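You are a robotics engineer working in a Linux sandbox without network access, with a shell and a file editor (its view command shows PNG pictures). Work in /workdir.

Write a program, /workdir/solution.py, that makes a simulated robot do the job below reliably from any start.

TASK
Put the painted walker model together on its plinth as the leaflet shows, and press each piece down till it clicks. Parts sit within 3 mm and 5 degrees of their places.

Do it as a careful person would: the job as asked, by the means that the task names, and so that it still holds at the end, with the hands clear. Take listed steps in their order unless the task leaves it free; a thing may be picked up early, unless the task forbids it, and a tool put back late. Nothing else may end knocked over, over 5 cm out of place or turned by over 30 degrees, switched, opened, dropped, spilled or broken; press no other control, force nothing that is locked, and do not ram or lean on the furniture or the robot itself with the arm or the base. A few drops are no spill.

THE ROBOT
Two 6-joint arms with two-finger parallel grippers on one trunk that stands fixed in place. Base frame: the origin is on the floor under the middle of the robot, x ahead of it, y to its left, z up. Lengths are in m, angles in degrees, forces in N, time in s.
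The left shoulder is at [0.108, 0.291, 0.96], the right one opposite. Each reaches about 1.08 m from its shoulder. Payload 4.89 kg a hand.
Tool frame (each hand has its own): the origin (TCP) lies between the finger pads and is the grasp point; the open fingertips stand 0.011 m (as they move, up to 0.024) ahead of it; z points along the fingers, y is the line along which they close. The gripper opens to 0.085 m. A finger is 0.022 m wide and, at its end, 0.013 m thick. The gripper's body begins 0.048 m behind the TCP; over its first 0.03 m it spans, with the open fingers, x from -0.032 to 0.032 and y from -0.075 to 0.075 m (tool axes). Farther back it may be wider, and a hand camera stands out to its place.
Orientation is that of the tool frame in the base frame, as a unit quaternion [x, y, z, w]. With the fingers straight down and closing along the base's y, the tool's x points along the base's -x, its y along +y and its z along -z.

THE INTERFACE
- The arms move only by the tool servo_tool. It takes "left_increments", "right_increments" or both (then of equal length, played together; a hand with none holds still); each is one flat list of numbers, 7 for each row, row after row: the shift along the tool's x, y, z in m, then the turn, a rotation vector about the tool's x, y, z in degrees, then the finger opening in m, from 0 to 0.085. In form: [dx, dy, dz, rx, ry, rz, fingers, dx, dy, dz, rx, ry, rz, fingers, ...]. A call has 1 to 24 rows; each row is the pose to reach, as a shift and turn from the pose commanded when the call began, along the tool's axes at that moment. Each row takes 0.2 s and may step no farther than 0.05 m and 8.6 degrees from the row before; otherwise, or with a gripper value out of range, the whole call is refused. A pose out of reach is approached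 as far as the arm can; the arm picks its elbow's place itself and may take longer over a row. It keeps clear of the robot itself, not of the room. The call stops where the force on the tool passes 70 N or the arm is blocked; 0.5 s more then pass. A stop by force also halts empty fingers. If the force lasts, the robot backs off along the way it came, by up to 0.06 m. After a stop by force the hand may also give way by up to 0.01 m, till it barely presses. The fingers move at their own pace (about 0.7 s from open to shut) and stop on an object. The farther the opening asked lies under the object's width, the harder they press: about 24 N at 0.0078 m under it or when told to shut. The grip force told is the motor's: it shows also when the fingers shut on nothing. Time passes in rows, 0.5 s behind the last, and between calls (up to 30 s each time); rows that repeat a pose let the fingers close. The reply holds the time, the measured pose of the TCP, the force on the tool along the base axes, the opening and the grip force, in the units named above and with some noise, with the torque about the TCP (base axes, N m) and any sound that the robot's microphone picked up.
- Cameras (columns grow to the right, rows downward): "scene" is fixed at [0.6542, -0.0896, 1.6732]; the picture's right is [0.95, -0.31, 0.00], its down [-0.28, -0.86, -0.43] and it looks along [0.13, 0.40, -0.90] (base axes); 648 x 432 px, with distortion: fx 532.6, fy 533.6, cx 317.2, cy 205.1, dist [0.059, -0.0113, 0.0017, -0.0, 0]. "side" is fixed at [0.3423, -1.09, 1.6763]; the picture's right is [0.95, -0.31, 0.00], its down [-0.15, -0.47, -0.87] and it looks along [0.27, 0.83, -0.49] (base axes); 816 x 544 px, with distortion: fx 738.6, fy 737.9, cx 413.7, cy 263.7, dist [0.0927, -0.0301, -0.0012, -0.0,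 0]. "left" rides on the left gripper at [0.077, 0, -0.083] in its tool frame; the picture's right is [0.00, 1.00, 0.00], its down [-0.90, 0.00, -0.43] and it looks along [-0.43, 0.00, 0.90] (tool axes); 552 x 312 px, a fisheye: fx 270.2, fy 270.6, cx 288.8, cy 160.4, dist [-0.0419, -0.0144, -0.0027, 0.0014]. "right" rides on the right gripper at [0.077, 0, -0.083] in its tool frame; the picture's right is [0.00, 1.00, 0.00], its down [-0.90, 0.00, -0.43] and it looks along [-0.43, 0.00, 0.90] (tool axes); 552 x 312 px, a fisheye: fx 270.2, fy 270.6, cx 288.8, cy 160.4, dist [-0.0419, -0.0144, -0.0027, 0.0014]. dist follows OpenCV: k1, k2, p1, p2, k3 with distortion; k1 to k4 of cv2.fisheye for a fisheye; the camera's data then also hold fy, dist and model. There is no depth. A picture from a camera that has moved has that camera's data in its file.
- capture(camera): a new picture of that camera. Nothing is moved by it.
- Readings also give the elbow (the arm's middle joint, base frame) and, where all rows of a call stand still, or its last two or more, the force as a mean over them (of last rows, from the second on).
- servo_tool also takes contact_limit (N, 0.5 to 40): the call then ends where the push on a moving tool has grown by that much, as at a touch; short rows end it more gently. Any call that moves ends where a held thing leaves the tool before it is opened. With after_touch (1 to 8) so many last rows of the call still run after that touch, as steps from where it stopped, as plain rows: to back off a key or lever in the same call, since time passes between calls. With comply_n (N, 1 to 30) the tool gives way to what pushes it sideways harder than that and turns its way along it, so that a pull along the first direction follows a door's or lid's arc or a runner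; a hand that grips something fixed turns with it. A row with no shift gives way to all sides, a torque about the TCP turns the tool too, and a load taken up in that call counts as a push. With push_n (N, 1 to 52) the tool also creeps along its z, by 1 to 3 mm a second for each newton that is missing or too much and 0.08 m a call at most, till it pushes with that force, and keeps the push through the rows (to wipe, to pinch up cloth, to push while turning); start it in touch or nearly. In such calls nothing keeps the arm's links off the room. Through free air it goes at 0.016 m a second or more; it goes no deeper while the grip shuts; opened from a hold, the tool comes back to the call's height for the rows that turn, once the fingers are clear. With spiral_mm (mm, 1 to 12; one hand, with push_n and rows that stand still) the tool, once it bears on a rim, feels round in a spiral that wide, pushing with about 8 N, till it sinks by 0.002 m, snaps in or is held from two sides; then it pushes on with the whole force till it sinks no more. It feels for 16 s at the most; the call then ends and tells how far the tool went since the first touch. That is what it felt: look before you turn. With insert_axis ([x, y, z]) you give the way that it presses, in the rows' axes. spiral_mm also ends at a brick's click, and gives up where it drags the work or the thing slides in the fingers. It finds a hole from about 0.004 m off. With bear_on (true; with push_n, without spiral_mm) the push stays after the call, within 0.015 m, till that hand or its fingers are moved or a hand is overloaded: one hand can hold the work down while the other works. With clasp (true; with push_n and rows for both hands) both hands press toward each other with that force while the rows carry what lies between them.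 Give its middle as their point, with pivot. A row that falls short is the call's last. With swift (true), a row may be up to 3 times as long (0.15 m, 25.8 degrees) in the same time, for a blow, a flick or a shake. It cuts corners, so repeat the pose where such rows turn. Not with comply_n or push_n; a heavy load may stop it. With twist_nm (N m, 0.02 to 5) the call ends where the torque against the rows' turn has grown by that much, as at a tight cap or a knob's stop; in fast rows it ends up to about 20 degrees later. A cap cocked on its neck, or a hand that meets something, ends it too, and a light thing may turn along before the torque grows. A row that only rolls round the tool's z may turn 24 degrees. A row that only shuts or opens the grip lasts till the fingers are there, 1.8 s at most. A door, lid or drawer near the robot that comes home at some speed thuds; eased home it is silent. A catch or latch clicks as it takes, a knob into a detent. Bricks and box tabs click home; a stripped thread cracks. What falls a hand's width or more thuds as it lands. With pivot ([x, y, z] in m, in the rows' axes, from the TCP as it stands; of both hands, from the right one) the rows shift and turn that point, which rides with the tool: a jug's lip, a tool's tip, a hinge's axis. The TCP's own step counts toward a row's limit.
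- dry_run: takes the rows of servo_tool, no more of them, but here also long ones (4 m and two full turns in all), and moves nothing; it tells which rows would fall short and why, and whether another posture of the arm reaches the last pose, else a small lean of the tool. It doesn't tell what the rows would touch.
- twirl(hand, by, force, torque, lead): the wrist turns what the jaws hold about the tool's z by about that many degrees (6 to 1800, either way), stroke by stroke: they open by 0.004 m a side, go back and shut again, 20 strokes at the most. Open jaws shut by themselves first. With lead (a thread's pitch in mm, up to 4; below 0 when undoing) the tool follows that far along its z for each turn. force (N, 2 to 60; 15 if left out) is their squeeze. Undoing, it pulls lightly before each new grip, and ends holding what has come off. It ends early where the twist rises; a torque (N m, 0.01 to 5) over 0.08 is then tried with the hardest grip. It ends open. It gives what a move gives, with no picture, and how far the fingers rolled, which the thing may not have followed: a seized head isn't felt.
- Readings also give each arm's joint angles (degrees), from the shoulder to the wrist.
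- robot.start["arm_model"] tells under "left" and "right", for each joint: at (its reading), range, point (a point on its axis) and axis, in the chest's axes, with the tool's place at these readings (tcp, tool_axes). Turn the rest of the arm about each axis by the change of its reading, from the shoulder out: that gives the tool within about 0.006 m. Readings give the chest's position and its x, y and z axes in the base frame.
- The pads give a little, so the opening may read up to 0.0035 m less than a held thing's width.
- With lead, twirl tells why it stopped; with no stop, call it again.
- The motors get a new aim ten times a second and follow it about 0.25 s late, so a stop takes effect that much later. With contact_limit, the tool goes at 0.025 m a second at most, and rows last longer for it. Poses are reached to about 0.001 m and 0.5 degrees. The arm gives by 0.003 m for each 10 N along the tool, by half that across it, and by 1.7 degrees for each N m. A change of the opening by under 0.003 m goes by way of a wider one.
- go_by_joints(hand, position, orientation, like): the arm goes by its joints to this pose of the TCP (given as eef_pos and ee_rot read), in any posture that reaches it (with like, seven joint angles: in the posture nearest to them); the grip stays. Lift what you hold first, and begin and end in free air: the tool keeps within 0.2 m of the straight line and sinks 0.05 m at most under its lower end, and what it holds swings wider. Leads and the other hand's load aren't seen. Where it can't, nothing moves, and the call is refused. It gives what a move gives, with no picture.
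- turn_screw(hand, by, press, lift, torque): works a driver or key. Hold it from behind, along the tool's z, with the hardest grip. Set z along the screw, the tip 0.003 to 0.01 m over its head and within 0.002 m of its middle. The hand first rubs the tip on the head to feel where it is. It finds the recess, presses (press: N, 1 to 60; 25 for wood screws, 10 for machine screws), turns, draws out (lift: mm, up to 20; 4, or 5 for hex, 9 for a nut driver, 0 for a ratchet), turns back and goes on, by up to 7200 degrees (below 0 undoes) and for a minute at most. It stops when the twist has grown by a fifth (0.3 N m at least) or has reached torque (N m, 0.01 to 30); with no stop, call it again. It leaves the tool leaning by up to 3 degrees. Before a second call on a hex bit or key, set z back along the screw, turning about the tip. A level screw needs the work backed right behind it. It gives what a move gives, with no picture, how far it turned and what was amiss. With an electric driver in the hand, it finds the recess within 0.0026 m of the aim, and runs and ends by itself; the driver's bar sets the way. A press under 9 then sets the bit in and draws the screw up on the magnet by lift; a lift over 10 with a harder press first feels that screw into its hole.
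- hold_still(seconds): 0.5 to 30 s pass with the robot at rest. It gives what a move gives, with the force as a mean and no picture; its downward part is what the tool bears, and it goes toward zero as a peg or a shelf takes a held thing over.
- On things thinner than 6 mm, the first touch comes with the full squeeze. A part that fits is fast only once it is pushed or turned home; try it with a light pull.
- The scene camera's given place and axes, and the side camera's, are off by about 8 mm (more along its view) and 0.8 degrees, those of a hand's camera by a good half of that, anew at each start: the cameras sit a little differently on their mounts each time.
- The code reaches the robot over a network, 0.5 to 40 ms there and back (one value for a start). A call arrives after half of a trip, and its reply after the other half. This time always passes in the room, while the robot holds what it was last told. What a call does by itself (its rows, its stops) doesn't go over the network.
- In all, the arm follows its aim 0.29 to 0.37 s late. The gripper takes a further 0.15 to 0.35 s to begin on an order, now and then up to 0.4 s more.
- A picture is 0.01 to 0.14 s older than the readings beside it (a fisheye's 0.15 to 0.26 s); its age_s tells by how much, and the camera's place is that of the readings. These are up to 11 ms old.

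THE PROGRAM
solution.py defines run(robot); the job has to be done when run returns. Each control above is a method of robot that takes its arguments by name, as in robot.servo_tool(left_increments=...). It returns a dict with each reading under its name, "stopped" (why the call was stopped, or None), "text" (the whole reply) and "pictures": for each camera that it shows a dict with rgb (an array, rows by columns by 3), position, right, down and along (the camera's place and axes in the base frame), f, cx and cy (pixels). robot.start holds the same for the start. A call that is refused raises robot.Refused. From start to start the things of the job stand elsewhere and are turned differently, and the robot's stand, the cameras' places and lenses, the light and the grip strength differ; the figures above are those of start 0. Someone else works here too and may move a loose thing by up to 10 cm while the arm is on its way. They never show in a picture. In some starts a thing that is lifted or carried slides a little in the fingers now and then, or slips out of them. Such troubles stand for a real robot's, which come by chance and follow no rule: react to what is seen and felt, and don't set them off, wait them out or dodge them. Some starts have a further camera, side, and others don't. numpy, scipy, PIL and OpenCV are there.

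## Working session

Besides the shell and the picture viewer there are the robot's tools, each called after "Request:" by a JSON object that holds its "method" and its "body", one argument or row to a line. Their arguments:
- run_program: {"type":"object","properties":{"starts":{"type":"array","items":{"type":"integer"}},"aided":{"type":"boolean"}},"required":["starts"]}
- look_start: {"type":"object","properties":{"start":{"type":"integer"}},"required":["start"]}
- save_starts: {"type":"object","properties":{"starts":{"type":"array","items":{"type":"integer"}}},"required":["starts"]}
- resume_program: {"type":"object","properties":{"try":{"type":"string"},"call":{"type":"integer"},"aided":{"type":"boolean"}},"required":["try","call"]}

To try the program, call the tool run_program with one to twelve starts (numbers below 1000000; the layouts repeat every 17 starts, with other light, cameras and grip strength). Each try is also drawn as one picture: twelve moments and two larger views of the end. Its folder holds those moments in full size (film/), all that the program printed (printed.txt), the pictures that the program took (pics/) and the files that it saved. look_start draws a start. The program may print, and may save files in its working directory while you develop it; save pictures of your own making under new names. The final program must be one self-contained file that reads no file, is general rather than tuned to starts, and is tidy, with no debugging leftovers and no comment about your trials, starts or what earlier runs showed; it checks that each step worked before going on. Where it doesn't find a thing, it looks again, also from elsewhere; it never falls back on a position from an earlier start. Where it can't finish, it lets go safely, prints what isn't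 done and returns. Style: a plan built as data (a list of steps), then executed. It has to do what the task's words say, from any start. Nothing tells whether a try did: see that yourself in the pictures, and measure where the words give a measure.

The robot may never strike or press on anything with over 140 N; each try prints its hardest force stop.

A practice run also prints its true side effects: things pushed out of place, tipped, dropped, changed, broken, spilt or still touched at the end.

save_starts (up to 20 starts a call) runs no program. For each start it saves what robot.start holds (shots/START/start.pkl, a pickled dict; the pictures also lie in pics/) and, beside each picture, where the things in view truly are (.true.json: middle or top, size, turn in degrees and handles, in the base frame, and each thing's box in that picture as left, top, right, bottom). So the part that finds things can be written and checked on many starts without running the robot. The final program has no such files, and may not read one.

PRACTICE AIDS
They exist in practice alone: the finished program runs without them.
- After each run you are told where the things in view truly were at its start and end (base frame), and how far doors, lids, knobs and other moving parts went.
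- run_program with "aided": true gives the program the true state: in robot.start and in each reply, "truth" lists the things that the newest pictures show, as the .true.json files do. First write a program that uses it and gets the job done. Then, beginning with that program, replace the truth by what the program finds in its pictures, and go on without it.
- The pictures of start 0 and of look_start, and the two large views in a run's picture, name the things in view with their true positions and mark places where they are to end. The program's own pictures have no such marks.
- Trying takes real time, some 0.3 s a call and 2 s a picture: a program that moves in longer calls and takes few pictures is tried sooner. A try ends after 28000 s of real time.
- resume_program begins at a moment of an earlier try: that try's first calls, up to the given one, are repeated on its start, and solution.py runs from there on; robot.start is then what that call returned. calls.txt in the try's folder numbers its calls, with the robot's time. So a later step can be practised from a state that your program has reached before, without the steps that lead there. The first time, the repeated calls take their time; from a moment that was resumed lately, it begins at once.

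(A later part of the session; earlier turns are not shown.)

```bash
cd /workdir/src; wc -l *; cat 90_job*
```

```text
   67 10_math.py
  143 20_shape.py
   82 30_parts.py
   84 35_kit.py
   33 40_hand.py
  229 50_view.py
  231 60_find.py
  146 70_arm.py
  322 80_room.py
  499 90_job.py
 1836 total


# --------------------------------------------------------------------------------------
# The job
# --------------------------------------------------------------------------------------

# The middle and half size of the stretch that the arms reach, at about the height of a table.
WORKSPACE = pose((700, 0, 740)), (400, 800)

# Heading, slant and distance of the looks at the plinth; places beside it to look at.
PLINTH_TOUR = ((0, 5, 220), (-50, 45, 190), (-100, 25, 220), (-150, 5, 190),
               (50, 25, 190), (100, 10, 220), (150, 35, 190))
BESIDE = (-20, 80), (170, 0)
BEYOND = (170, 210), (-20, 230), (-230, 210), (-230, 0)
AROUND = (-140, 25), (-50, 25), (0, 0), (50, 25), (140, 25)
OUTSKIRTS = (-360, 0), (-360, 210), (0, -60), (320, 100)

# Where to try beside the aim, in the tool's axes, when a part stands on the rim of its stud.
NUDGES = (0, 0), (0, 0), (1.5, 0), (-1.5, 0), (0, 1.3), (0, -1.3), (3, 0), (-3, 0)
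TRIES = 7

# The rating from which a sighting is taken for a part.
SURE = 0.37


class Stuck(Exception):
    """A step can't be done."""


def share_out(sightings, pieces):
    """Give each piece the best sighting of its kind that no better one overlaps. Also tells
    which sightings leave a doubt: weak ones, and those that have a close rival."""
    chosen, doubtful = {}, []
    ranking = sorted(sightings, key=lambda sighting: -sighting.rating - 0.04 * stands(sighting.pose))
    for sighting in ranking:
        waiting = [piece for piece in pieces if piece.kind is sighting.kind and piece not in chosen]
        if waiting and not any(sighting.overlaps(other.kind.shape, other.pose) for other in chosen.values()):
            chosen[waiting[0]] = sighting
    for best in chosen.values():
        others = [other for other in chosen.values() if other is not best]
        rivals = [rival for rival in ranking
                  if rival.kind is best.kind and rival.rating > best.rating - 0.12 and rival not in chosen.values()
                  and not rival.agrees(best.pose, 6, 20)
                  and not any(rival.overlaps(other.kind.shape, other.pose) for other in others)]
        if rivals or best.rating < SURE + 0.07:
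            doubtful += [best, *rivals[:1]]
    return chosen, doubtful


class Job:
    def __init__(self, robot):
        self.robot, self.room = robot, Room()
        self.arms = [Arm(robot, side) for side in ("left", "right")]
        self.first_views, self.first_places, self.kinds_seen = [], None, set()

    @property
    def fitter(self):
        return self.arms[0]

    # Moving and looking

    def park(self, arm):
        home = pose(arm.shoulder + (390, 30 * arm.sign, 140)) @ DOWN
        if norm(arm.tool[:3, 3] - home[:3, 3]) > 20:
            arm.move(arm.within_reach(raised(arm.tool, max(home[2, 3] - 80 - arm.tool[2, 3], 0))), home)

    def go(self, arm, goal, land=True):
        """Travel through free air to the goal, or to above it, with the other arm out of the way."""
        self.park(self.arms[arm is self.fitter])
        for margin in (14, 60):
            first, last = self.room.route(arm, goal, margin)
            if not arm.move(first, first, last, last, *[goal] * land, rest=2):
                return
            #@ LOG('bump', tool=arm.tool, goal=goal)
            arm.move(arm.within_reach(raised(arm.tool, 40)))
        raise Stuck("the arm's way is blocked")

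    def look_at(self, arm, point, distance, heading=0, slant=15):
        points = self.room.obstacles()
        for T in arm.vantages(point, distance, heading, slant):
            if self.room.is_clear(arm, T, points, 20, 50):
                self.go(arm, T)
                return arm.look()
        return self.look_at(arm, point, distance + 40, heading, slant) if distance < 700 else arm.look()

    def look_over(self, places):
        return [self.look_at(self.fitter, apply(self.room.plinth, (x, y, 20)), 260) for x, y in places]

    # Finding the plinth

    def spot_plinth(self, pictures):
        """Where the room's cameras seem to show the plinth, the likeliest first."""
        sightings = []
        for view in map(View, pictures):
            guesses = Overview([view], *WORKSPACE, 4).guesses(PLINTH.shape, UPRIGHT, 360, 3)
            sightings += [Sighting(PLINTH, T, (6, 6, 20, 0.01, 0.01, 5)).examine([view], []) for _, T in guesses]
        return sorted(sightings, key=lambda sighting: -sighting.rating)[:3]

    def confirm_plinth(self, rough):
        """Look at the plinth from close by, with the arm that reaches it best."""
        self.room.plinth = rough.pose
        self.arms.sort(key=lambda arm: -arm.posture(arm.facing(rough.middle))[0])
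        view = self.look_at(self.fitter, rough.middle, 230, 0, 5)
        overviews = (Overview([view], raised(rough.pose, level), (160, 160), 3) for level in (-15, 0, 15))
        sightings = [Sighting(PLINTH, T, (6, 6, 10, 0.01, 0.01, 5)).examine([view], [])
                     for overview in overviews for _, T in overview.guesses(PLINTH.shape, UPRIGHT, 360, 2)]
        for sighting in sightings:
            view.balance = white_balance([view], sighting.pose)
            sighting.examine([view], [], around(3))
        best = max(sightings, key=lambda sighting: sighting.rating, default=Sighting(PLINTH, rough.pose))
        #@ LOG('plinth', rough=rough.pose, pose=best.pose, rating=best.rating)
        self.room.plinth = best.pose
        return best.rating > 0.4

    def tour_plinth(self):
        """Look at the plinth from all round, and true the fitting hand's camera on it. Tells
        whether all the pictures show it in one place."""
        room, arm = self.room, self.fitter
        views = [self.look_at(arm, apply(room.plinth, SAND * Z), distance, heading, slant)
                 for heading, slant, distance in PLINTH_TOUR] + self.look_over(BESIDE)
        correction = calibrate(views, room.plinth)
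        if correction is None:
            return False
        site = raised(room.plinth, correction[6])
        balance = white_balance(views, site)
        for view in views:
            view.balance = balance
        poses = [align(PLINTH.shape, T, views, [], ON_TABLE, starts=around(4, 2)) for T in (site, site @ turn(180 * Z))]
        plinth = max(poses, key=lambda T: rate(PLINTH.shape, T, views, []))
        #@ LOG('tour', ratings=np.round([rate(PLINTH.shape, plinth, [view], []) for view in views], 2))
        if min(rate(PLINTH.shape, plinth, [view], []) for view in views) < 0.4:
            return False
        room.plinth, arm.mount, arm.balance, self.first_views = plinth, correction[:6], balance, views
        #@ LOG('calibrated', correction=correction, plinth=room.plinth, side=arm.side, balance=balance)
        return True

    def find_plinth(self):
        cameras = [name for name in ("scene", "side") if name in self.robot.start["pictures"]]
        pictures = [self.robot.start["pictures"][name] for name in cameras]
        for _ in range(4):
            if any(map(self.confirm_plinth, self.spot_plinth(pictures))) and self.tour_plinth():
                return
            for arm in self.arms:
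                self.park(arm)
            pictures = [self.robot.capture(camera=name)["pictures"][name] for name in cameras]
        raise Stuck("the plinth was not found")

    def track_model(self, views, others):
        """Follow small shifts of the model. Tells whether the views show it there."""
        room = self.room
        poses = [align(room.model, room.plinth, views, others, (2, 2, 0.01, 0.01, 0.01, 1), starts=starts)
                 for starts in (around(0, 0), around(3))]
        rating, plinth = max(((rate(room.model, T, views, others), T) for T in poses), key=lambda fit: fit[0])
        #@ LOG('model', was=room.plinth, plinth=plinth, rating=rating)
        if rating > 0.3:
            room.plinth = plinth
        return rating > 0.3

    def find_model(self):
        """Look for the model again, all round its last place."""
        room = self.room
        for heading in (0, 90, -90):
            views = [self.look_at(self.fitter, room.plinth[:3, 3], 380, heading + side, 15) for side in (-40, 40)]
            guesses = Overview(views, room.plinth, (180, 180), 3).guesses(PLINTH.shape, UPRIGHT, 360, 4)
            poses = [room.plinth] + [T for _, T in guesses]
            poses = [align(room.model, T, views, [], ON_TABLE, starts=around(4)) for T in poses]
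            ratings = [rate(room.model, T, views, []) for T in poses]
            #@ LOG('refound', was=room.plinth, plinth=poses[np.argmax(ratings)], rating=max(ratings))
            if max(ratings) > 0.3:
                room.plinth = poses[np.argmax(ratings)]
                return
        raise Stuck("the plinth was not found again")

    def true_camera(self, arm):
        """True the other hand's camera on the model, whose place is known."""
        room = self.room
        view = self.look_at(arm, apply(room.plinth, SAND * Z), 240)
        seen = align(room.model, room.plinth, [view], room.loose(), (4, 4, 4, 0.5, 0.5, 0.5), view.pose, around(3, 3))
        arm.mount = untwist(inv(view.told) @ room.plinth @ inv(seen) @ view.pose)
        view.remount(arm.mount)
        arm.balance = white_balance([view], room.plinth)
        #@ LOG('calibrated', correction=arm.mount, plinth=room.plinth, side=arm.side, balance=arm.balance)

    # Finding the parts

    def earlier_views(self, kind, T):
        """The first pictures of the table, unless they may show a part of the kit at this pose."""
        vacant = kind in self.kinds_seen and self.first_places.query(apply(T, kind.shape.middle))[0] > 25
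        return self.first_views if vacant else ()

    def sightings_of(self, kind, overviews, rests, count):
        """The likeliest places of a kind of part, lying in any of these ways."""
        known = self.room.things()
        guesses = [(score, rest, T) for overview in overviews for rest in rests
                   for score, T in overview.guesses(kind.shape, rest, kind.period if rest is UPRIGHT else 360, count)]
        guesses.sort(key=lambda guess: -guess[0])
        likely = (Sighting(kind, T, ON_TABLE if rest is UPRIGHT else ASKEW, self.earlier_views(kind, T))
                  for score, rest, T in guesses if score > 0.25 * guesses[0][0])
        apart = (sighting for sighting in likely if self.room.off_leaflet(sighting.middle[None]) > 0
                 and not any(sighting.overlaps(*thing) for thing in known))
        return [sighting.examine(overviews[0].views, known) for sighting in itertools.islice(apart, count)]

    def identify(self, pieces, sightings, views):
        """Share the sightings out among the pieces, with closer looks where there is a doubt."""
        for heading in (0, 100, -100):
            looked = []
            for point in (sighting.middle for sighting in share_out(sightings, pieces)[1]):
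                if all(norm(point - other) > 40 for other in looked):
                    looked.append(point)
                    views.append(self.look_at(self.fitter, point, 180, heading, 30))
            for sighting in sightings:
                if any(norm(sighting.middle - point) < 60 for point in looked):
                    sighting.examine(views, self.room.things())
            #@ LOG('looked', n=len(looked))
        #@ for piece, sighting in share_out(sightings, pieces)[0].items(): LOG('found', name=piece.kind.name, pose=sighting.pose, rating=sighting.rating, rivals=sorted([(s.rating, s.pose) for s in sightings if s.kind is piece.kind], key=lambda r: -r[0])[:4])
        return share_out(sightings, pieces)[0]

    def find_parts(self):
        room, views = self.room, self.first_views + self.look_over(BEYOND)
        site, half_size = room.plinth @ pose((0, 110, 0)), (410, 270)
        room.leaflet = leaflet_in(views, room.plinth)
        room.set_clutter(clutter_in(views, site, half_size))
        #@ LOG('leaflet', foot=inv(room.plinth) @ room.leaflet, clutter=len(room.clutter))
        overview, kinds = Overview(views, site, half_size), dict.fromkeys(piece.kind for piece in room.pieces)
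        sightings = [sighting for kind in kinds for sighting in self.sightings_of(kind, [overview], [UPRIGHT], 12)]
        for piece, sighting in self.identify(room.pieces, sightings, views).items():
            if sighting.rating > SURE:
                piece.pose, piece.rating = sighting.pose, sighting.rating
        room.set_clutter(room.clutter)
        room.table = ConvexHull(room.points()[:, :2]).equations
        self.first_places = cKDTree(room.points())
        self.kinds_seen = set(kinds) - {piece.kind for piece in room.pieces if piece.pose is None}

    def search_in(self, piece, views, site, half_size, least):
        """Look for a piece in these views, standing or fallen: on the table, the plinth or its stud."""
        room, kind = self.room, piece.kind
        overviews = [Overview(views, site, half_size), Overview(views, raised(room.plinth, SAND), (76, 60))]
        sightings = self.sightings_of(kind, overviews, [UPRIGHT], 16)
        sightings += self.sightings_of(kind, overviews, kind.falls, 24)
        sightings += [sighting.tilted(22 * way).examine(views, room.things()) for way in compass(60)
                      for sighting in sorted(sightings, key=lambda sighting: -sighting.rating)[:2]]
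        sightings += [Sighting(kind, raised(room.seat(piece), z), ASKEW).examine(views, room.things())
                      for z in (0, 3.5, 7)]
        best = self.identify([piece], sightings, views)[piece]
        if best.rating > least:
            piece.pose, piece.rating = best.pose, best.rating
            room.set_clutter(room.clutter)

    def strays(self, views, near):
        """The loose pieces round a place that the views no longer show where they were."""
        for piece in self.room.pieces:
            if piece.pose is not None and norm(piece.pose[:3, 3] - near) < 150:
                seen = Sighting(piece.kind, piece.pose).examine(views, self.room.things(but=piece))
                #@ LOG('neighbour', name=piece.kind.name, was=piece.pose, pose=seen.pose, rating=seen.rating, expected=piece.rating)
                if seen.rating < 0.6 * piece.rating or not seen.agrees(piece.pose, 3, 8):
                    piece.lose(piece.pose[:3, 3])
                    yield piece

    def search(self, piece):
        """Look for a lost piece from all round where it was last, then all over the table. Its
        neighbours may have been knocked or moved too."""
        room, views = self.room, []
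        if piece.near is not None:
            near = np.r_[piece.near[:2], room.level]
            views = [self.look_at(self.fitter, near, 280, heading, slant) for heading, slant in AROUND]
            if norm(near - room.plinth[:3, 3]) < 100 and not self.track_model(views, room.loose()):
                self.find_model()
            for lost in [piece, *self.strays(views, near)]:
                site = pose((*lost.near[:2], room.level))
                self.search_in(lost, views, site, (150, 150), max(SURE - 0.03, 0.7 * lost.rating))
        if piece.pose is None:
            views += self.look_over(BESIDE + BEYOND + OUTSKIRTS)
            self.search_in(piece, views, room.plinth @ pose((0, 110, 0)), (480, 270), SURE - 0.03)
        if piece.pose is None:
            raise Stuck(f"the {piece.kind.name} was not found")

    # Handling

    def pick_up(self, piece, grasp, trusting):
        """Take the piece, if it is still where it was seen. Tells whether the hand holds it."""
        arm, kind, others = grasp.arm, piece.kind, self.room.things(but=piece)
        hold = inv(grasp.take) @ piece.pose
        if arm.mount is None:
            self.true_camera(arm)
        arm.opening = grasp.opening
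        self.go(arm, arm.within_reach(backed(grasp.take, 65)))
        seen = Sighting(kind, piece.pose).examine([arm.look()], others, starts=around(4))
        #@ LOG('pregrasp', name=kind.name, was=piece.pose, pose=seen.pose, rating=seen.rating, expected=piece.rating, cost=grasp.cost, take=grasp.take, opening=grasp.opening, side=arm.side)
        there = seen.agrees(piece.pose, 4, 10) and seen.rating > 0.6 * piece.rating
        T = seen.pose if there else piece.pose
        piece.lose(T[:3, 3])
        if not (there or trusting):
            return False
        take = T @ inv(hold)
        if not arm.move(take, pace=5, rest=1, contact_limit=8):
            arm.settle(take, 1)
            arm.set_fingers(0)
            #@ LOG('closed', width=arm.width, expected=grasp.width, tool=arm.tool, take=take, force=arm.force)
            if abs(arm.width - grasp.width) < 4.5:
                doubt = (2, 2, 0.2, 0.5, 0.5, 3) if stands(T) else (2, 2, 1, 3, 3, 3)
                taken = inv(arm.tool) @ align(kind.shape, T, [arm.look()], others, doubt, starts=around(2))
                arm.load, arm.sounds = Load(kind.shape, arm.width, taken, taken), ""
                #@ LOG('inhand', hold=arm.load.hold, planned=hold)
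                return True
            arm.set_fingers(grasp.opening)
        #@ LOG('missed', tool=arm.tool, take=take, force=arm.force)
        self.room.setbacks.append(take)
        arm.move(arm.within_reach(backed(take, 65)), pace=15)
        return False

    def check_hold(self, arm):
        """See whether the part has slid in the fingers; gives the view."""
        view, load, across = arm.look(), arm.load, arm.tool[:3, 1]
        level = unit(np.cross(across, -Z))
        pads = pose(arm.tool[:3, 3], np.c_[level, across, np.cross(level, across)])
        slides = lattice([0], [0], (-3, 0, 3, 6), [0], (-5, 0, 5), [0]).reshape(-1, 6)
        doubt = 0.4, 0.4, 4, 0.7, 2, 1.5
        T = align(load.shape, arm.tool @ load.taken, [view], self.room.things(), doubt, pads, slides)
        #@ LOG('hover', hold=inv(arm.tool) @ T, before=load.hold, rating=rate(load.shape, T, [view], self.room.things()), width=arm.width)
        load.hold = inv(arm.tool) @ T
        return view

    def take_aim(self, arm):
        """See how the part sits in the fingers and where the model stands."""
        view = self.check_hold(arm)
        return self.track_model([view], [(arm.load.shape, arm.tool @ arm.load.hold), *self.room.loose()])

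    def let_go(self, arm, opening):
        arm.load = None
        arm.move(pose(arm.force * (0.15, 0.15, 0.3)) @ arm.tool)
        arm.set_fingers(opening)
        #@ LOG('released', tool=arm.tool, force=arm.force)
        arm.move(arm.within_reach(backed(arm.tool, 30)), pace=10)
        arm.move(arm.within_reach(backed(arm.tool, 35)), rest=2)

    def set_down(self, piece, arm, goal, opening):
        """Carry the held piece to a pose on the table and leave it there."""
        self.go(arm, raised(goal, 28) @ inv(arm.load.hold))
        self.check_hold(arm)
        leave = goal @ inv(arm.load.hold)
        if not arm.move(raised(leave, 5), pace=5, contact_limit=3):
            arm.move(raised(leave, -3), pace=1, contact_limit=3)
        #@ LOG('setdown', tool=arm.tool, leave=leave, force=arm.force)
        self.let_go(arm, opening)
        piece.lose(goal[:3, 3])
        piece.tumbles += not stands(goal)
        if angle(goal[:3, 2], Z) < 1 and abs(goal[2, 3] - self.room.level) < 1:
            piece.pose = goal

    def press(self, arm, leave):
        """Press the held part down toward its seat. Tells whether it is home."""
        if "snap" not in arm.sounds:
            arm.move(raised(leave, -3), pace=1, contact_limit=6)
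            #@ LOG('touch', tool=arm.tool, leave=leave, force=arm.force, sounds=arm.sounds, width=arm.width)
        if "snap" not in arm.sounds and arm.tool[2, 3] - leave[2, 3] < 4:
            arm.move(raised(arm.tool, -8), pace=1, contact_limit=18)
            #@ LOG('press', tool=arm.tool, leave=leave, force=arm.force, sounds=arm.sounds, width=arm.width)
        return "snap" in arm.sounds or abs(arm.tool[2, 3] - leave[2, 3]) < 1.5

    def insert(self, arm, place):
        """Bring the held part to this pose on the plinth and press it home. Tells whether that worked."""
        def leave():
            return self.room.plinth @ place @ inv(arm.load.hold)

        def hover(height):
            """Above the seat and a little outward, to pass the walls of the model."""
            return self.room.plinth @ pose((*0.1 * place[:2, 3], height)) @ place @ inv(arm.load.hold)

        if norm((arm.tool - leave())[:3, 3]) < STUD + 2 and self.press(arm, leave()):
            return True
        self.go(arm, hover(25), land=False)
        if not self.take_aim(arm):
            self.find_model()
            self.go(arm, hover(25), land=False)
        for nudge in NUDGES:
            arm.move(hover(18), pace=5, rest=2, contact_limit=6)
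            self.take_aim(arm)
            aim = leave() @ pose((*nudge, 0))
            above = raised(aim, STUD + 1.5)
            if not arm.move(above, pace=4, rest=1, contact_limit=6):
                arm.settle(above, 0.45)
            elif arm.tool[2, 3] > above[2, 3] + 4:
                #@ LOG('blocked', tool=arm.tool, leave=leave())
                break
            #@ LOG('above', tool=arm.tool, leave=leave(), nudge=nudge)
            if self.press(arm, aim):
                return True
        return False

    def is_seated(self, arm, piece):
        """Whether the picture shows the piece at its place."""
        room, view = self.room, arm.look()
        self.track_model([view], room.loose())
        seen = Sighting(piece.kind, room.seat(piece), (1, 1, 1, 1, 1, 2)).examine([view], room.things(but=piece))
        #@ LOG('fitted', name=piece.kind.name, goal=room.seat(piece), seen=seen.pose, rating=seen.rating)
        return seen.rating > 0.25 and seen.agrees(room.seat(piece), 3, 5)

    def handle(self, piece, grasp, trusting):
        """Move a piece once, as the grasp tells."""
        room, origin = self.room, piece.pose
        arm, goal = grasp.arm, grasp.carried(origin)
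        place = inv(room.plinth) @ goal
        #@ LOG('plan', name=piece.kind.name, fitting=grasp.fits, tilt=angle(origin[:3, 2], Z), left=angle(goal[:3, 2], Z), at=origin, to=goal, cost=grasp.cost)
        if not self.pick_up(piece, grasp, trusting):
            return
        try:
            if not grasp.fits:
                self.set_down(piece, arm, goal, grasp.release)
            elif self.insert(arm, place):
                self.let_go(arm, grasp.release)
                piece.fitted = True
                if not self.is_seated(arm, piece):
                    piece.lose(goal[:3, 3])
            else:
                room.setbacks.append(grasp.leave)
                self.set_down(piece, arm, origin, grasp.opening)
        except Slipped:
            #@ LOG('slipped', tool=arm.tool, sounds=arm.sounds)
            piece.lose(arm.tool[:3, 3])
            arm.move(arm.within_reach(raised(arm.tool, 40)))

    def work_on(self, piece, next_grasp):
        """Handle a loose piece for as long as there is a next grasp; look for it whenever it is lost."""
        before = None
        for _ in range(TRIES):
            if piece.pose is None and not piece.fitted:
                self.search(piece)
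            grasp = not piece.fitted and next_grasp(piece)
            if not grasp:
                return
            unmoved = before is not None and before.agrees(piece.pose, 3, 7)
            before = Sighting(piece.kind, piece.pose)
            self.handle(piece, grasp, trusting=unmoved)

    def gather(self):
        """Bring far parts within reach while the model is too low to be in the arm's way."""
        room, arms = self.room, self.arms
        for piece in room.pieces:
            self.work_on(piece, lambda far: not within_easy_reach(self.fitter, far) and room.shifting(arms, far))

    def fit(self, piece):
        """Put a piece in its place, if need be by way of a better spot, or once its neighbours are off."""
        room, arms = self.room, self.arms
        for anyhow in (False, True, True):
            self.work_on(piece, lambda _: (room.fitting(self.fitter, piece, piece.pose) or room.shifting(arms, piece)
                                           or anyhow and room.freeing(arms, piece)))
            if piece.fitted:
                return
            for other in room.pieces:
                if other is not piece and other.pose is not None and piece.pose is not None:
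                    self.work_on(other, lambda near: room.clearing(arms, near, piece))
        raise Stuck(f"the {piece.kind.name} could not be put in its place")

    def inspect(self):
        room = self.room
        views = [self.look_at(self.fitter, apply(room.plinth, 90 * Z), 260, heading, 35) for heading in (-60, 60)]
        if not self.track_model(views, []):
            raise Stuck("the model does not look as the leaflet shows it")

    def leave_off(self):
        """Put down what is still held, and take the hands clear."""
        for arm in self.arms:
            if arm.load:
                with contextlib.suppress(Slipped):
                    fall = lowest(arm.load.shape, arm.tool @ arm.load.hold) - self.room.level
                    arm.move(raised(arm.tool, -fall - 3), pace=4, contact_limit=3)
                    self.let_go(arm, arm.width + 8)
            self.park(arm)


@dataclass
class Step:
    name: str
    action: callable
    arguments: tuple = ()


def make_plan(job):
    fits = [Step(f"fit the {piece.kind.name}", job.fit, (piece,)) for piece in job.room.pieces]
    return [Step("find the plinth", job.find_plinth),
            Step("find the parts", job.find_parts),
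            Step("gather the far parts", job.gather),
            *fits[:2],
            Step("gather the far parts that were hemmed in", job.gather),
            *fits[2:],
            Step("look the model over", job.inspect)]


def run(robot):
    job = Job(robot)
    #@ globals()['JOB'] = job
    plan = make_plan(job)
    for number, step in enumerate(plan):
        try:
            step.action(*step.arguments)
        except (Stuck, robot.Refused) as reason:
            print(f"Stopped: {reason}. Not done: {', '.join(step.name for step in plan[number:])}.")
            break
    job.leave_off()
```

View /workdir/runs/021_start1001/film.png

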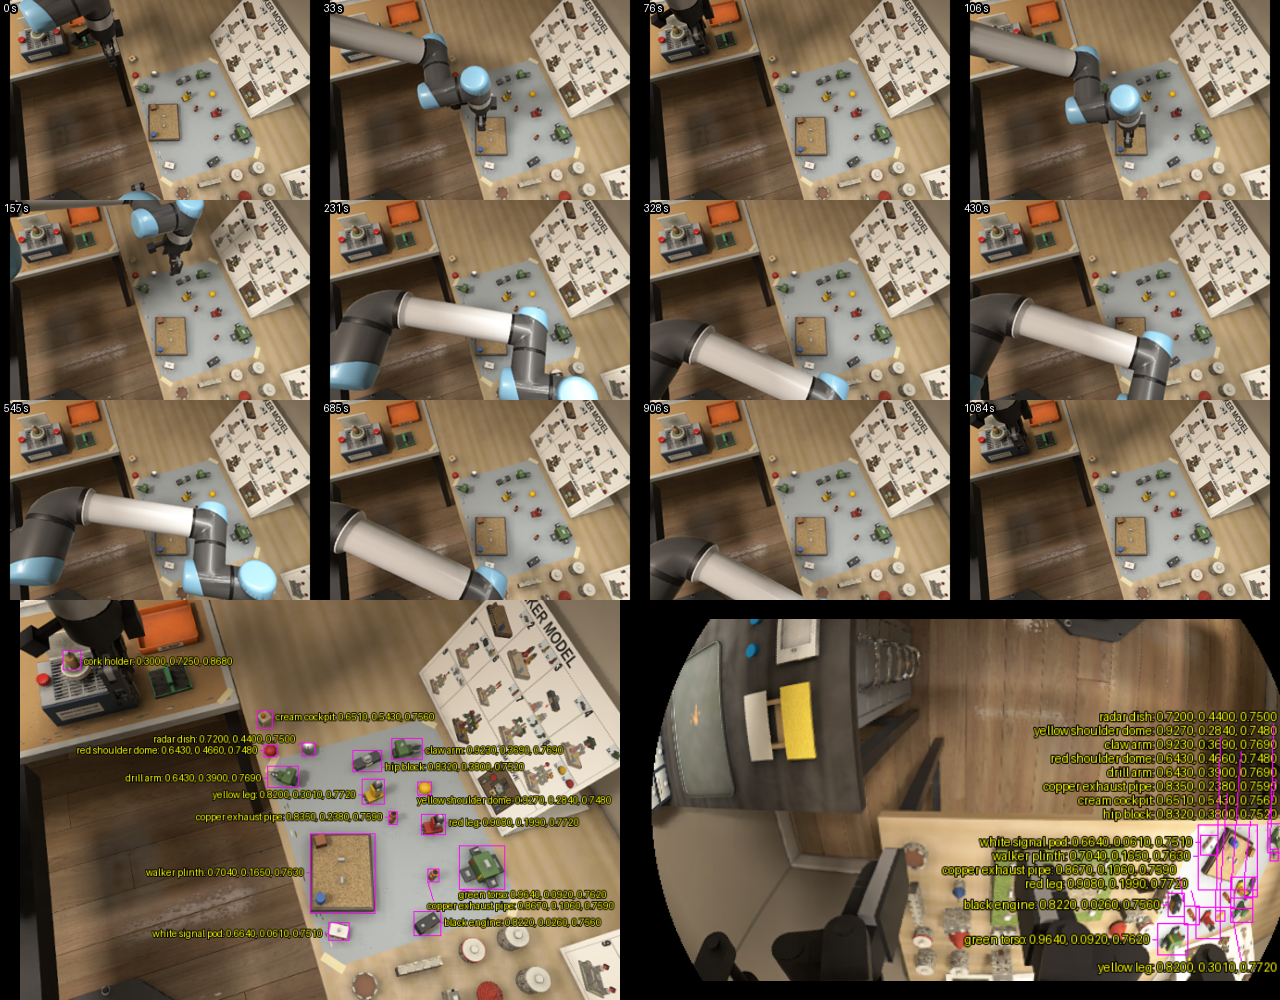

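```bash
cd /workdir/src; cat 50_view.py 60_find.py
```

```text
# --------------------------------------------------------------------------------------
# Pictures
# --------------------------------------------------------------------------------------

def camera_pose(picture):
    axes = Rotation.from_matrix(np.column_stack([picture[k] for k in ("right", "down", "along")]))
    return pose(1000 * np.asarray(picture["position"]), axes.as_matrix())


class View:
    """A picture and its camera. `hand` is the (shape, pose) of the fingers that show in it."""

    def __init__(self, picture, told=None, hand=None, balance=1):
        self.rgb, self.hand, self.balance = picture["rgb"], hand, balance
        self.focal = np.array([picture["f"], picture["fy"]])
        self.centre = np.array([picture["cx"], picture["cy"]])
        self.dist = np.asarray(picture["dist"], float)
        self.fisheye = picture["model"] == "fisheye"
        self.told = camera_pose(picture) if told is None else told
        self.remount(np.zeros(6))

    def remount(self, mount):
        """Correct the camera's told place by a shift and turn in its own axes."""
        self.pose = self.told @ twist(mount)
        self.eye = self.pose[:3, 3]

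    def bend(self, t):
        k, t2 = self.dist, t * t
        return 1 + t2 * (k[0] + t2 * (k[1] + t2 * (k[2] + t2 * k[3])))

    def project(self, points):
        q = (points - self.eye) @ self.pose[:3, :3]
        if self.fisheye:
            r = np.hypot(q[..., 0], q[..., 1]) + 1e-9
            t = np.minimum(np.arctan2(r, q[..., 2]), 1.5)
            xy = q[..., :2] * (t * self.bend(t) / r)[..., None]
        else:
            k = self.dist
            a, b = np.moveaxis(np.clip(q[..., :2] / np.maximum(q[..., 2:], 1e-6), -1, 1), -1, 0)
            r2 = a * a + b * b
            g = 1 + r2 * (k[0] + r2 * (k[1] + r2 * k[4])) + 2 * (k[2] * b + k[3] * a)
            xy = np.stack([a * g + k[3] * r2, b * g + k[2] * r2], -1)
        return xy * self.focal + self.centre

    def on_level(self, pixels, z):
        """Where the rays through these pixels of a fisheye meet a level plane."""
        xy = (pixels - self.centre) / self.focal
        t = r = norm(xy, axis=-1, keepdims=True) + 1e-9
        for _ in range(8):
            t = r / self.bend(t)
        rays = np.concatenate([xy * np.sin(t) / r, np.cos(t)], -1) @ self.pose[:3, :3].T
        return self.eye + rays * (z - self.eye[2]) / rays[..., 2:]

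    @cached_property
    def smooth(self):
        return cv2.GaussianBlur(self.rgb.astype(np.float32), (0, 0), 0.6)

    def colours(self, pixels):
        return read(self.smooth, pixels) * np.float32(self.balance)

    @cached_property
    def streaks(self):
        return streaks(self.smooth, 0.02)

    @cached_property
    def busy(self):
        """1 where the picture is crowded with edges, as on things and not on the bare table."""
        light = cv2.GaussianBlur(np.log(self.smooth + 20), (0, 0), 0.8)
        slope = norm(np.dstack([cv2.Sobel(light, -1, *order, scale=1 / 8) for order in ((1, 0), (0, 1))]), axis=2)
        disc = cv2.getStructuringElement(cv2.MORPH_ELLIPSE, (15, 15))
        return cv2.morphologyEx((slope > 0.035).astype(np.uint8), cv2.MORPH_CLOSE, disc)

    @cached_property
    def frame(self):
        """1 where the lens gives a picture."""
        mask = np.zeros(self.rgb.shape[:2], np.uint8)
        mask[3:-3, 3:-3] = 1
        if self.fisheye:
            rows, columns = np.indices(mask.shape)
            mask[np.hypot(columns - mask.shape[1] / 2, rows - mask.shape[0] / 2) > 0.47 * mask.shape[1]] = 0
        return mask

    @cached_property
    def free(self):
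        """1 where the picture shows the room, and not the camera's own hand."""
        mask = self.frame.copy()
        if self.hand:
            shape, T = self.hand
            for _, rings in shape.solids:
                corners = apply(T, rings.reshape(-1, 3))
                pixels = self.project((corners[:, None] + corners).reshape(-1, 3) / 2)
                cv2.fillConvexPoly(mask, cv2.convexHull(np.round(pixels).astype(np.int32)), 0)
        return cv2.erode(mask, np.ones((9, 9), np.uint8))

    def shows(self, points, others=()):
        """Which points lie in the picture, hidden neither by the hand nor by other (shape, pose)."""
        shown = read(self.frame, self.project(points)[None], cv2.INTER_NEAREST)[0] > 0
        rays = points - self.eye
        depth, ways = norm(rays, axis=1), unit(rays)
        for shape, T in [*others, *filter(None, [self.hand])]:
            near = shown & (norm(np.cross(ways, apply(T, shape.middle) - self.eye), axis=1) < shape.radius)
            if near.any():
                shown[near] = shape.cast(apply(inv(T), self.eye), ways[near] @ T[:3, :3])[0] > depth[near] - 1
        return shown


def read(image, pixels, interpolation=cv2.INTER_LINEAR):
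    return cv2.remap(image, pixels.astype(np.float32), None, interpolation)


def white_balance(views, site):
    """The gains that give the plinth's sand its own colour and brightness."""
    sand = apply(site, lattice(np.arange(-35, 36, 2), np.arange(18, 45, 2), [SAND])[:, :, 0])
    seen = np.concatenate([read(view.rgb, view.project(sand)).reshape(-1, 3) for view in views])
    return np.divide((183, 153, 110), np.maximum(np.median(seen, 0), 20))


def calibrate(views, site):
    """Find how a hand's camera really sits on its mount: so that all its pictures show the grains
    of the plinth's sand in the same places. Gives its shift and turn, and the sand's rise."""
    pitch, half = 0.5, 14
    grid = lattice(np.arange(-95, 95, pitch), np.arange(-85, 85, pitch), [SAND])[:, :, 0]
    spots = [(round((x + 95) / pitch), round((y + 85) / pitch))
             for x in range(-54, 55, 12) for y in range(-42, 43, 12)
             if not (abs(x) > 40 and y < -20) and not (abs(x) < 36 and abs(y) < 14)]
    ground = apply(site, grid)
    guess = np.zeros(7)
    for reach in (30, 6, 2):
        grains = []
        for view in views:
            view.remount(guess)
            grey = read(view.smooth, view.project(ground + guess[6] * Z), cv2.INTER_CUBIC).mean(2)
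            grains.append(cv2.GaussianBlur(grey, (0, 0), 1) - cv2.GaussianBlur(grey, (0, 0), 4))
        matches = []
        for (i, first), (j, second) in itertools.combinations(enumerate(views), 2):
            pairs = []
            for a, b in spots:
                wide = half + reach
                fit = cv2.matchTemplate(grains[j][a - wide:a + wide + 1, b - wide:b + wide + 1],
                                        grains[i][a - half:a + half + 1, b - half:b + half + 1], cv2.TM_CCOEFF_NORMED)
                _, best, _, (c, r) = cv2.minMaxLoc(fit)
                if best > 0.6 and 0 < min(c, r) and max(c, r) < 2 * reach:
                    shift = r + summit(*fit[r - 1:r + 2, c]) - reach, c + summit(*fit[r, c - 1:c + 2]) - reach, 0
                    pairs.append(apply(site, grid[a, b] + pitch * np.array([(0, 0, 0), shift])) + guess[6] * Z)
            if pairs:
                here, there = np.array(pairs).transpose(1, 0, 2)
                matches.append((first, first.project(here), second, second.project(there)))
        if sum(len(match[1]) for match in matches) < 40:
            return None

        def misfit(six_and_level):
            for view in views:
                view.remount(six_and_level)
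            z = ground[0, 0, 2] + six_and_level[6]
            gaps = [(one.on_level(p, z) - other.on_level(q, z))[:, :2].ravel() for one, p, other, q in matches]
            return np.r_[np.concatenate(gaps), six_and_level * (0.05, 0.05, 0.05, 0.4, 0.4, 0.4, 0.05)]

        guess = least_squares(misfit, guess, loss="cauchy", f_scale=1 if reach > 6 else 0.25).x
    for view in views:
        view.remount(guess)
    return guess


def summit(before, peak, after):
    """Where a parabola through three samples peaks, counted from the middle one."""
    return 0.5 * (before - after) / np.minimum(before - 2 * peak + after, -1e-9)


def trace(view, points, ways, reach):
    """Look for an edge within `reach` pixels across each model edge. Gives the change of the
    pixel distance per mm that the point moves, that distance, and the edge's contrast."""
    pixels = view.project(points)
    per_mm = np.stack([view.project(points + 0.01 * axis) - pixels for axis in (X, Y, Z)], 1) / 0.01
    along = unit(np.einsum("ij,ijk->ik", ways, per_mm))
    across = along[:, ::-1] * (-1, 1)
    steps = np.arange(-reach - 1, reach + 1.01, 0.5)
    line = pixels[:, None] + steps[:, None] * across[:, None]
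    profile = sum(read(view.smooth, line + k * along[:, None], cv2.INTER_CUBIC) for k in (-1, 0, 1)) / 3
    slope = norm(profile[:, 2:] - profile[:, :-2], axis=2)
    inner, steps = slope[:, 1:-1], steps[2:-2]
    peaks = (inner >= slope[:, 2:]) & (inner > slope[:, :-2])
    appeal = peaks * np.sqrt(inner) * np.exp(-0.5 * (steps / (0.6 * reach)) ** 2)
    best, each = appeal.argmax(1), np.arange(len(points))
    found = peaks[each, best]
    offset = steps[best] + 0.5 * summit(*(slope[each, best + k] for k in range(3)))
    return np.einsum("ijk,ik->ij", per_mm, across), np.where(found, offset, 0), found * inner[each, best]


def edges_in(view, shape, T, others):
    points, ways, weights = shape.outline(apply(inv(T), view.eye))
    points = apply(T, points)
    shown = view.shows(points, others) if len(points) else []
    return points[shown], ways[shown] @ T[:3, :3].T, weights[shown]


def around(pitch, rings=1):
    """Shifts on a square grid, as starts for `align`."""
    steps = pitch * np.arange(-rings, rings + 1)
    return lattice(steps, steps, *[[0]] * 4).reshape(-1, 6)


def align(shape, T, views, others, doubt, pivot=None, starts=around(0, 0)):
    """Move a shape from the pose T till its edges lie on those in the pictures. `doubt` tells how
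    far it may be off in each shift and turn, in the axes of `pivot` (level, if not given); the
    search begins at each of `starts`, and the best fit is taken."""
    pivot = pose(apply(T, shape.middle)) if pivot is None else pivot
    edges = [(view, *edges_in(view, shape, T, others)) for view in views]
    edges = [edge for edge in edges if len(edge[1])]
    stiffness, fits = 1 / np.square(doubt), [(-np.inf, np.zeros(6))]
    for change in np.array(starts if edges else [], float):
        for reach in (4, 3, 2.5, 2, 2):
            move, terms = pivot @ twist(change) @ inv(pivot), []
            for view, points, ways, weights in edges:
                points = apply(move, points)
                gain, offsets, contrast = trace(view, points, ways @ move[:3, :3].T, reach)
                gain, lever = gain @ pivot[:3, :3], apply(inv(pivot), points) - change[:3]
                rows = np.c_[gain, np.radians(np.cross(lever, gain))]
                terms.append((rows, offsets, weights * np.minimum(contrast / 20, 1)))
            rows, offsets, weights = map(np.concatenate, zip(*terms))
            step = np.zeros(6)
            for slack in (0.5, 0.35, 0.25, 0.25):
                trust = weights / (1 + ((offsets - rows @ step) / (slack * reach)) ** 2)
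                step = np.linalg.solve(rows.T @ (rows * trust[:, None]) + np.diag(stiffness),
                                       rows.T @ (trust * offsets) - stiffness * change)
            change += step
        fits.append((trust.sum() - stiffness @ change ** 2, change))
    return pivot @ twist(max(fits, key=lambda fit: fit[0])[1]) @ inv(pivot) @ T


# --------------------------------------------------------------------------------------
# Finding things
# --------------------------------------------------------------------------------------

# Each paint: redness and its spread, yellowness and its spread, brightness when facing up.
PAINTS = {
    "sand": (18, 6, 35, 7, 140), "brown": (14, 9, 16, 11, 95), "clay": (37, 8, 45, 8, 105),
    "blue": (-19, 10, -42, 16, 145), "red": (88, 22, 53, 14, 105), "yellow": (20, 12, 76, 17, 185),
    "green": (-19, 7, 25, 8, 112), "cream": (8, 6, 22, 8, 195), "orange": (52, 16, 75, 16, 160),
    "cyan": (-16, 12, -5, 14, 145), "black": (2, 6, 2, 7, 76), "grille": (20, 10, 52, 20, 130),
    "iron": (-1, 6, 2, 7, 95), "steel": (2, 6, 5, 7, 140), "stud": (1, 6, 4, 7, 195),
    "copper": (42, 13, 46, 14, 135), "white": (0, 5, 1, 7, 245), "brass": (19, 10, 55, 18, 125),
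}


def tones(rgb):
    """Redness, yellowness and log brightness."""
    r, g, b = np.moveaxis(rgb, -1, 0)
    light = (r + g + b) / 3
    return 100 * (r - g) / (light + 20), 100 * ((r + g) / 2 - b) / (light + 20), np.log(light + 1)


def likeness(tone, paint, facing_up):
    """From 0 to 1: how much these tones look like the paint, on a top (1) or on a side (0)."""
    red, red_spread, yellow, yellow_spread, light = PAINTS[paint]
    shade = np.abs(tone[2] - np.log(light * (0.55 + 0.45 * facing_up), dtype=np.float32))
    return np.exp(-0.5 * (((tone[0] - red) / red_spread) ** 2 + ((tone[1] - yellow) / yellow_spread) ** 2
                          + (np.maximum(shade - 0.15, 0) / 0.3) ** 2))


def streaks(image, faint):
    """Cosine and sine of twice the direction in which the image changes; near 0 where the change
    is faint beside the brightness."""
    dx, dy = (cv2.Sobel(np.log(image + 20), -1, *order, scale=1 / 8) for order in ((1, 0), (0, 1)))
    xx, yy, xy = (cv2.transform(product, np.ones((1, 3))) for product in (dx * dx, dy * dy, dx * dy))
    return np.dstack([xx - yy, 2 * xy]) / (xx + yy + faint ** 2)[..., None]


def rate(shape, T, views, others):
    """From 0 to 1: how well the pictures show this shape's edges and paints at the pose T."""
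    edges, colours = np.zeros(2), {}
    for view in views:
        points, ways, weights = edges_in(view, shape, T, others)
        if not len(points):
            continue
        sharpness = (200 / norm(apply(T, shape.middle) - view.eye)) ** 2
        pixels = view.project(points)
        u, v = unit(view.project(points + 0.1 * ways) - pixels).T
        response = (read(view.streaks, pixels[None])[0] * np.c_[v * v - u * u, -2 * u * v]).sum(1)
        edges += sharpness * np.array([weights @ response, weights.sum()])

        points, faces = shape.skin(apply(inv(T), view.eye), max(2, shape.radius / 16))
        shown = view.shows(apply(T, points), others)
        if shown.any():
            tone = np.array(tones(view.colours(view.project(apply(T, points[shown]))[None])[0]))
            paints, up = shape.paints[faces[shown]], np.clip(shape.normals[faces[shown]] @ T[2, :3], 0, 1)
            for paint in set(paints):
                own = paints == paint
                sums = np.array([likeness(tone[:, own], paint, up[own]).sum(), own.sum()])
                colours[paint] = colours.get(paint, 0) + sharpness * sums
    if not colours:
        return 0.0
    matched, area = np.array(list(colours.values())).T
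    colour = np.exp(np.average(np.log(0.05 + 0.95 * matched / area), weights=np.sqrt(area)))
    return float(np.sqrt(max(edges[0] / edges[1], 0) * colour))


class Overview:
    """Pictures merged on level slices over a stretch of the table, to search it densely."""

    def __init__(self, views, site, half_size, pitch=2.0):
        self.views, self.axes, self.pitch, self.slices = views, pose(rotation=site[:3, :3]), pitch, {}
        self.grid = apply(site, lattice(*(np.arange(-half, half, pitch) for half in half_size), [0])[:, :, 0])

    def slice(self, level):
        """For the slice at this height: the merged streaks, and the cells, shares and tones of
        the samples that the views give of it. Near and steep views count the most."""
        if level not in self.slices:
            images, weights = [], []
            for view in self.views:
                pixels, rays = view.project(self.grid + level * Z), view.eye - self.grid - level * Z
                quality = rays[..., 2] / np.einsum("...i,...i", rays, rays)
                weights.append(read(view.free, pixels, cv2.INTER_NEAREST) * quality * quality * quality)
                images.append(view.colours(pixels))
            shares = (np.array(weights) / (sum(weights) + 1e-15)).astype(np.float32)
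            merged = sum(share[..., None] * streaks(image, 0.035) for share, image in zip(shares, images))
            counts = shares > 0.08
            cells = (np.flatnonzero(counts) % shares[0].size).astype(np.int32)
            self.slices[level] = merged, cells, shares[counts], tones(np.array(images)[counts])
        return self.slices[level]

    def paint(self, level, paint, facing_up):
        merged, cells, shares, tone = self.slice(level)
        sums = np.bincount(cells, shares * likeness(tone, paint, facing_up), merged.size // 2)
        return sums.astype(np.float32).reshape(merged.shape[:2])

    def guesses(self, shape, rest, turns, count):
        """The likeliest poses of a shape that lies as `rest` says, turned by up to `turns` degrees."""
        (spots, paints, ups), (marks, ways) = template(shape, rest)
        rim = int(2 * shape.radius / self.pitch)

        def padded(image):
            return cv2.copyMakeBorder(image, rim, rim, rim, rim, cv2.BORDER_CONSTANT)

        def shifted(image, point):
            a, b = rim + np.round(point[:2] / self.pitch).astype(int)
            return image[a:a + self.grid.shape[0], b:b + self.grid.shape[1]]

        keys = [(4 * round(spot[2] / 4), paint, up) for spot, paint, up in zip(spots, paints, ups)]
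        amounts = Counter(paints.tolist())
        paint_maps = {key: padded(self.paint(*key)) for key in set(keys)}
        levels = [4 * round(mark[2] / 4) for mark in marks]
        edge_maps = {level: cv2.split(padded(self.slice(level)[0])) for level in set(levels)}
        yaws = np.arange(0, max(turns, 1), min(15, 150 * self.pitch / shape.radius))
        scores = []
        for yaw in yaws:
            R = turn(yaw * Z)
            matched = dict.fromkeys(amounts, 0)
            for key, spot in zip(keys, apply(R, spots)):
                matched[key[1]] += shifted(paint_maps[key], spot)
            logs = (np.log(0.05 + matched[paint] / amount) * amount for paint, amount in amounts.items())
            colour = np.exp(sum(logs) / len(spots))
            edge = sum(shifted(edge_maps[level][0], mark) * float(u * u - v * v)
                       - shifted(edge_maps[level][1], mark) * float(2 * u * v)
                       for level, mark, (u, v, _) in zip(levels, apply(R, marks), apply(R, ways)))
            scores.append(colour * np.maximum(edge, 0) / len(marks))
        scores, found = np.array(scores), []
        while len(found) < count and scores.max() > 0:
            k, a, b = np.unravel_index(scores.argmax(), scores.shape)
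            found.append((scores[k, a, b], pose(self.grid[a, b]) @ self.axes @ turn(yaws[k] * Z) @ rest.pose))
            gap = np.abs(yaws - yaws[k])
            scores[np.minimum(gap, turns - gap) < 35, max(a - 6, 0):a + 7, max(b - 6, 0):b + 7] = 0
        return found


@cache
def template(shape, rest):
    """Some points on a lying shape's paints and on its edges, as they show from above."""
    lying = Shape([moved(rest.pose, solid) for solid in shape.solids])
    eyes = lying.middle + 400 * np.array([Z] + [apply(turn(a * Z), (0.5, 0, 0.87)) for a in range(15, 360, 60)])
    spots, faces = map(np.concatenate, zip(*(lying.skin(eye, lying.radius / 14) for eye in eyes)))
    _, paint, amount = np.unique(lying.paints[faces], return_inverse=True, return_counts=True)
    order = np.argsort(paint, kind="stable")
    i = order[spread(amount[paint[order]] ** -0.3, 48)]
    marks, ways, weights = lying.outline(lying.middle + 2000 * Z)
    j = spread(weights, 48)
    return ((spots[i], lying.paints[faces[i]], (lying.normals[faces[i], 2] > 0.7).astype(int)),
            (marks[j], unit(ways[j] * (1, 1, 0))))


def spread(weights, count):
    """So many indices, evenly spread by weight."""
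    return np.searchsorted(np.cumsum(weights), (np.arange(count) + 0.5) / count * weights.sum())


ON_TABLE = 4, 4, 0.01, 0.01, 0.01, 8
ASKEW = 4, 4, 2, 6, 6, 8


@dataclass(eq=False)
class Sighting:
    """A pose at which the pictures may show a part, how far that may be off, and how well they do.
    It counts for less if the `earlier` views, taken while the part was elsewhere, show it too."""
    kind: Kind
    pose: np.ndarray
    doubt: tuple = ON_TABLE
    earlier: tuple = ()
    rating: float = 0

    @property
    def middle(self):
        return apply(self.pose, self.kind.shape.middle)

    def agrees(self, T, shift, degrees):
        """Whether the part at the pose T would be within so many mm and degrees of this one."""
        between = inv(T) @ self.pose
        spin = bearing(between[:3, 0]) + self.kind.period / 2
        spin = spin % self.kind.period - self.kind.period / 2 if self.kind.period else 0
        return norm(between[:3, 3]) < shift and max(angle(between[:3, 2], Z), abs(spin)) < degrees

    def overlaps(self, shape, T):
        if norm(self.middle - apply(T, shape.middle)) > self.kind.shape.radius + shape.radius:
            return False
        return np.mean(shape.clearance(apply(inv(T) @ self.pose, self.kind.shape.cloud[::5])) < 0) > 0.03

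    def nearest(self, views, others):
        return sorted((view for view in views if view.shows(self.middle[None], others)[0]),
                      key=lambda view: norm(view.eye - self.middle))[:4]

    def examine(self, views, others, starts=around(0, 0)):
        """Refine the pose and the rating with the nearest views."""
        shape, views = self.kind.shape, self.nearest(views, others)
        self.pose = align(shape, self.pose, views, others, self.doubt, starts=starts)
        self.rating = rate(shape, self.pose, views, others)
        #@ self.raw = self.rating, rate(shape, self.pose, self.nearest(self.earlier, []), [])
        if rate(shape, self.pose, self.nearest(self.earlier, []), []) > 0.5 * self.rating:
            self.rating *= 0.6
        return self

    def tilted(self, rotvec):
        """The same, turned about its middle."""
        T = pose(self.middle) @ turn(rotvec) @ pose(-self.middle) @ self.pose
        return Sighting(self.kind, T, ASKEW, self.earlier)


def leaflet_in(views, plinth):
    """The foot of the leaflet, as a pose with its x along it: the long line behind the plinth
    beyond which the table turns to bright paper."""
    lines = [plinth @ turn(yaw * Z) @ pose(y * Y) for yaw in np.arange(-30, 30, 1.5) for y in range(200, 450, 3)]
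    marks = lattice((4, -4), np.arange(-150, 151, 15), [0])[:, :, 0, (1, 0, 2)].reshape(-1, 3)
    points, rises = np.array([apply(T, marks) for T in lines]), []
    for view in views:
        pixels = view.project(points)
        blue = np.log(read(view.smooth, pixels)[..., 2] + 20)
        blue[read(view.free, pixels, cv2.INTER_NEAREST) == 0] = np.nan
        rises.append(np.subtract(*np.split(blue, 2, axis=1)))
    rises = np.hstack(rises)
    return lines[np.argmax(np.nansum(np.clip(rises, -0.15, 0.15), 1) / (np.isfinite(rises).sum(1) + 20))]


def clutter_in(views, site, half_size):
    """Points above the table that every view shows as busy: things that are not of the kit."""
    grid = apply(site, lattice(*(np.arange(-half, half, 4) for half in half_size), np.arange(12, 105, 10)))
    seen = busy = 0
    for view in views:
        pixels = view.project(grid.reshape(len(grid), -1, 3))
        free = read(view.free, pixels, cv2.INTER_NEAREST)
        seen, busy = seen + free, busy + free * read(view.busy, pixels, cv2.INTER_NEAREST)
    return grid[np.cumprod(((seen > 1) & (busy == seen)).reshape(grid.shape[:3]), 2) > 0]
```

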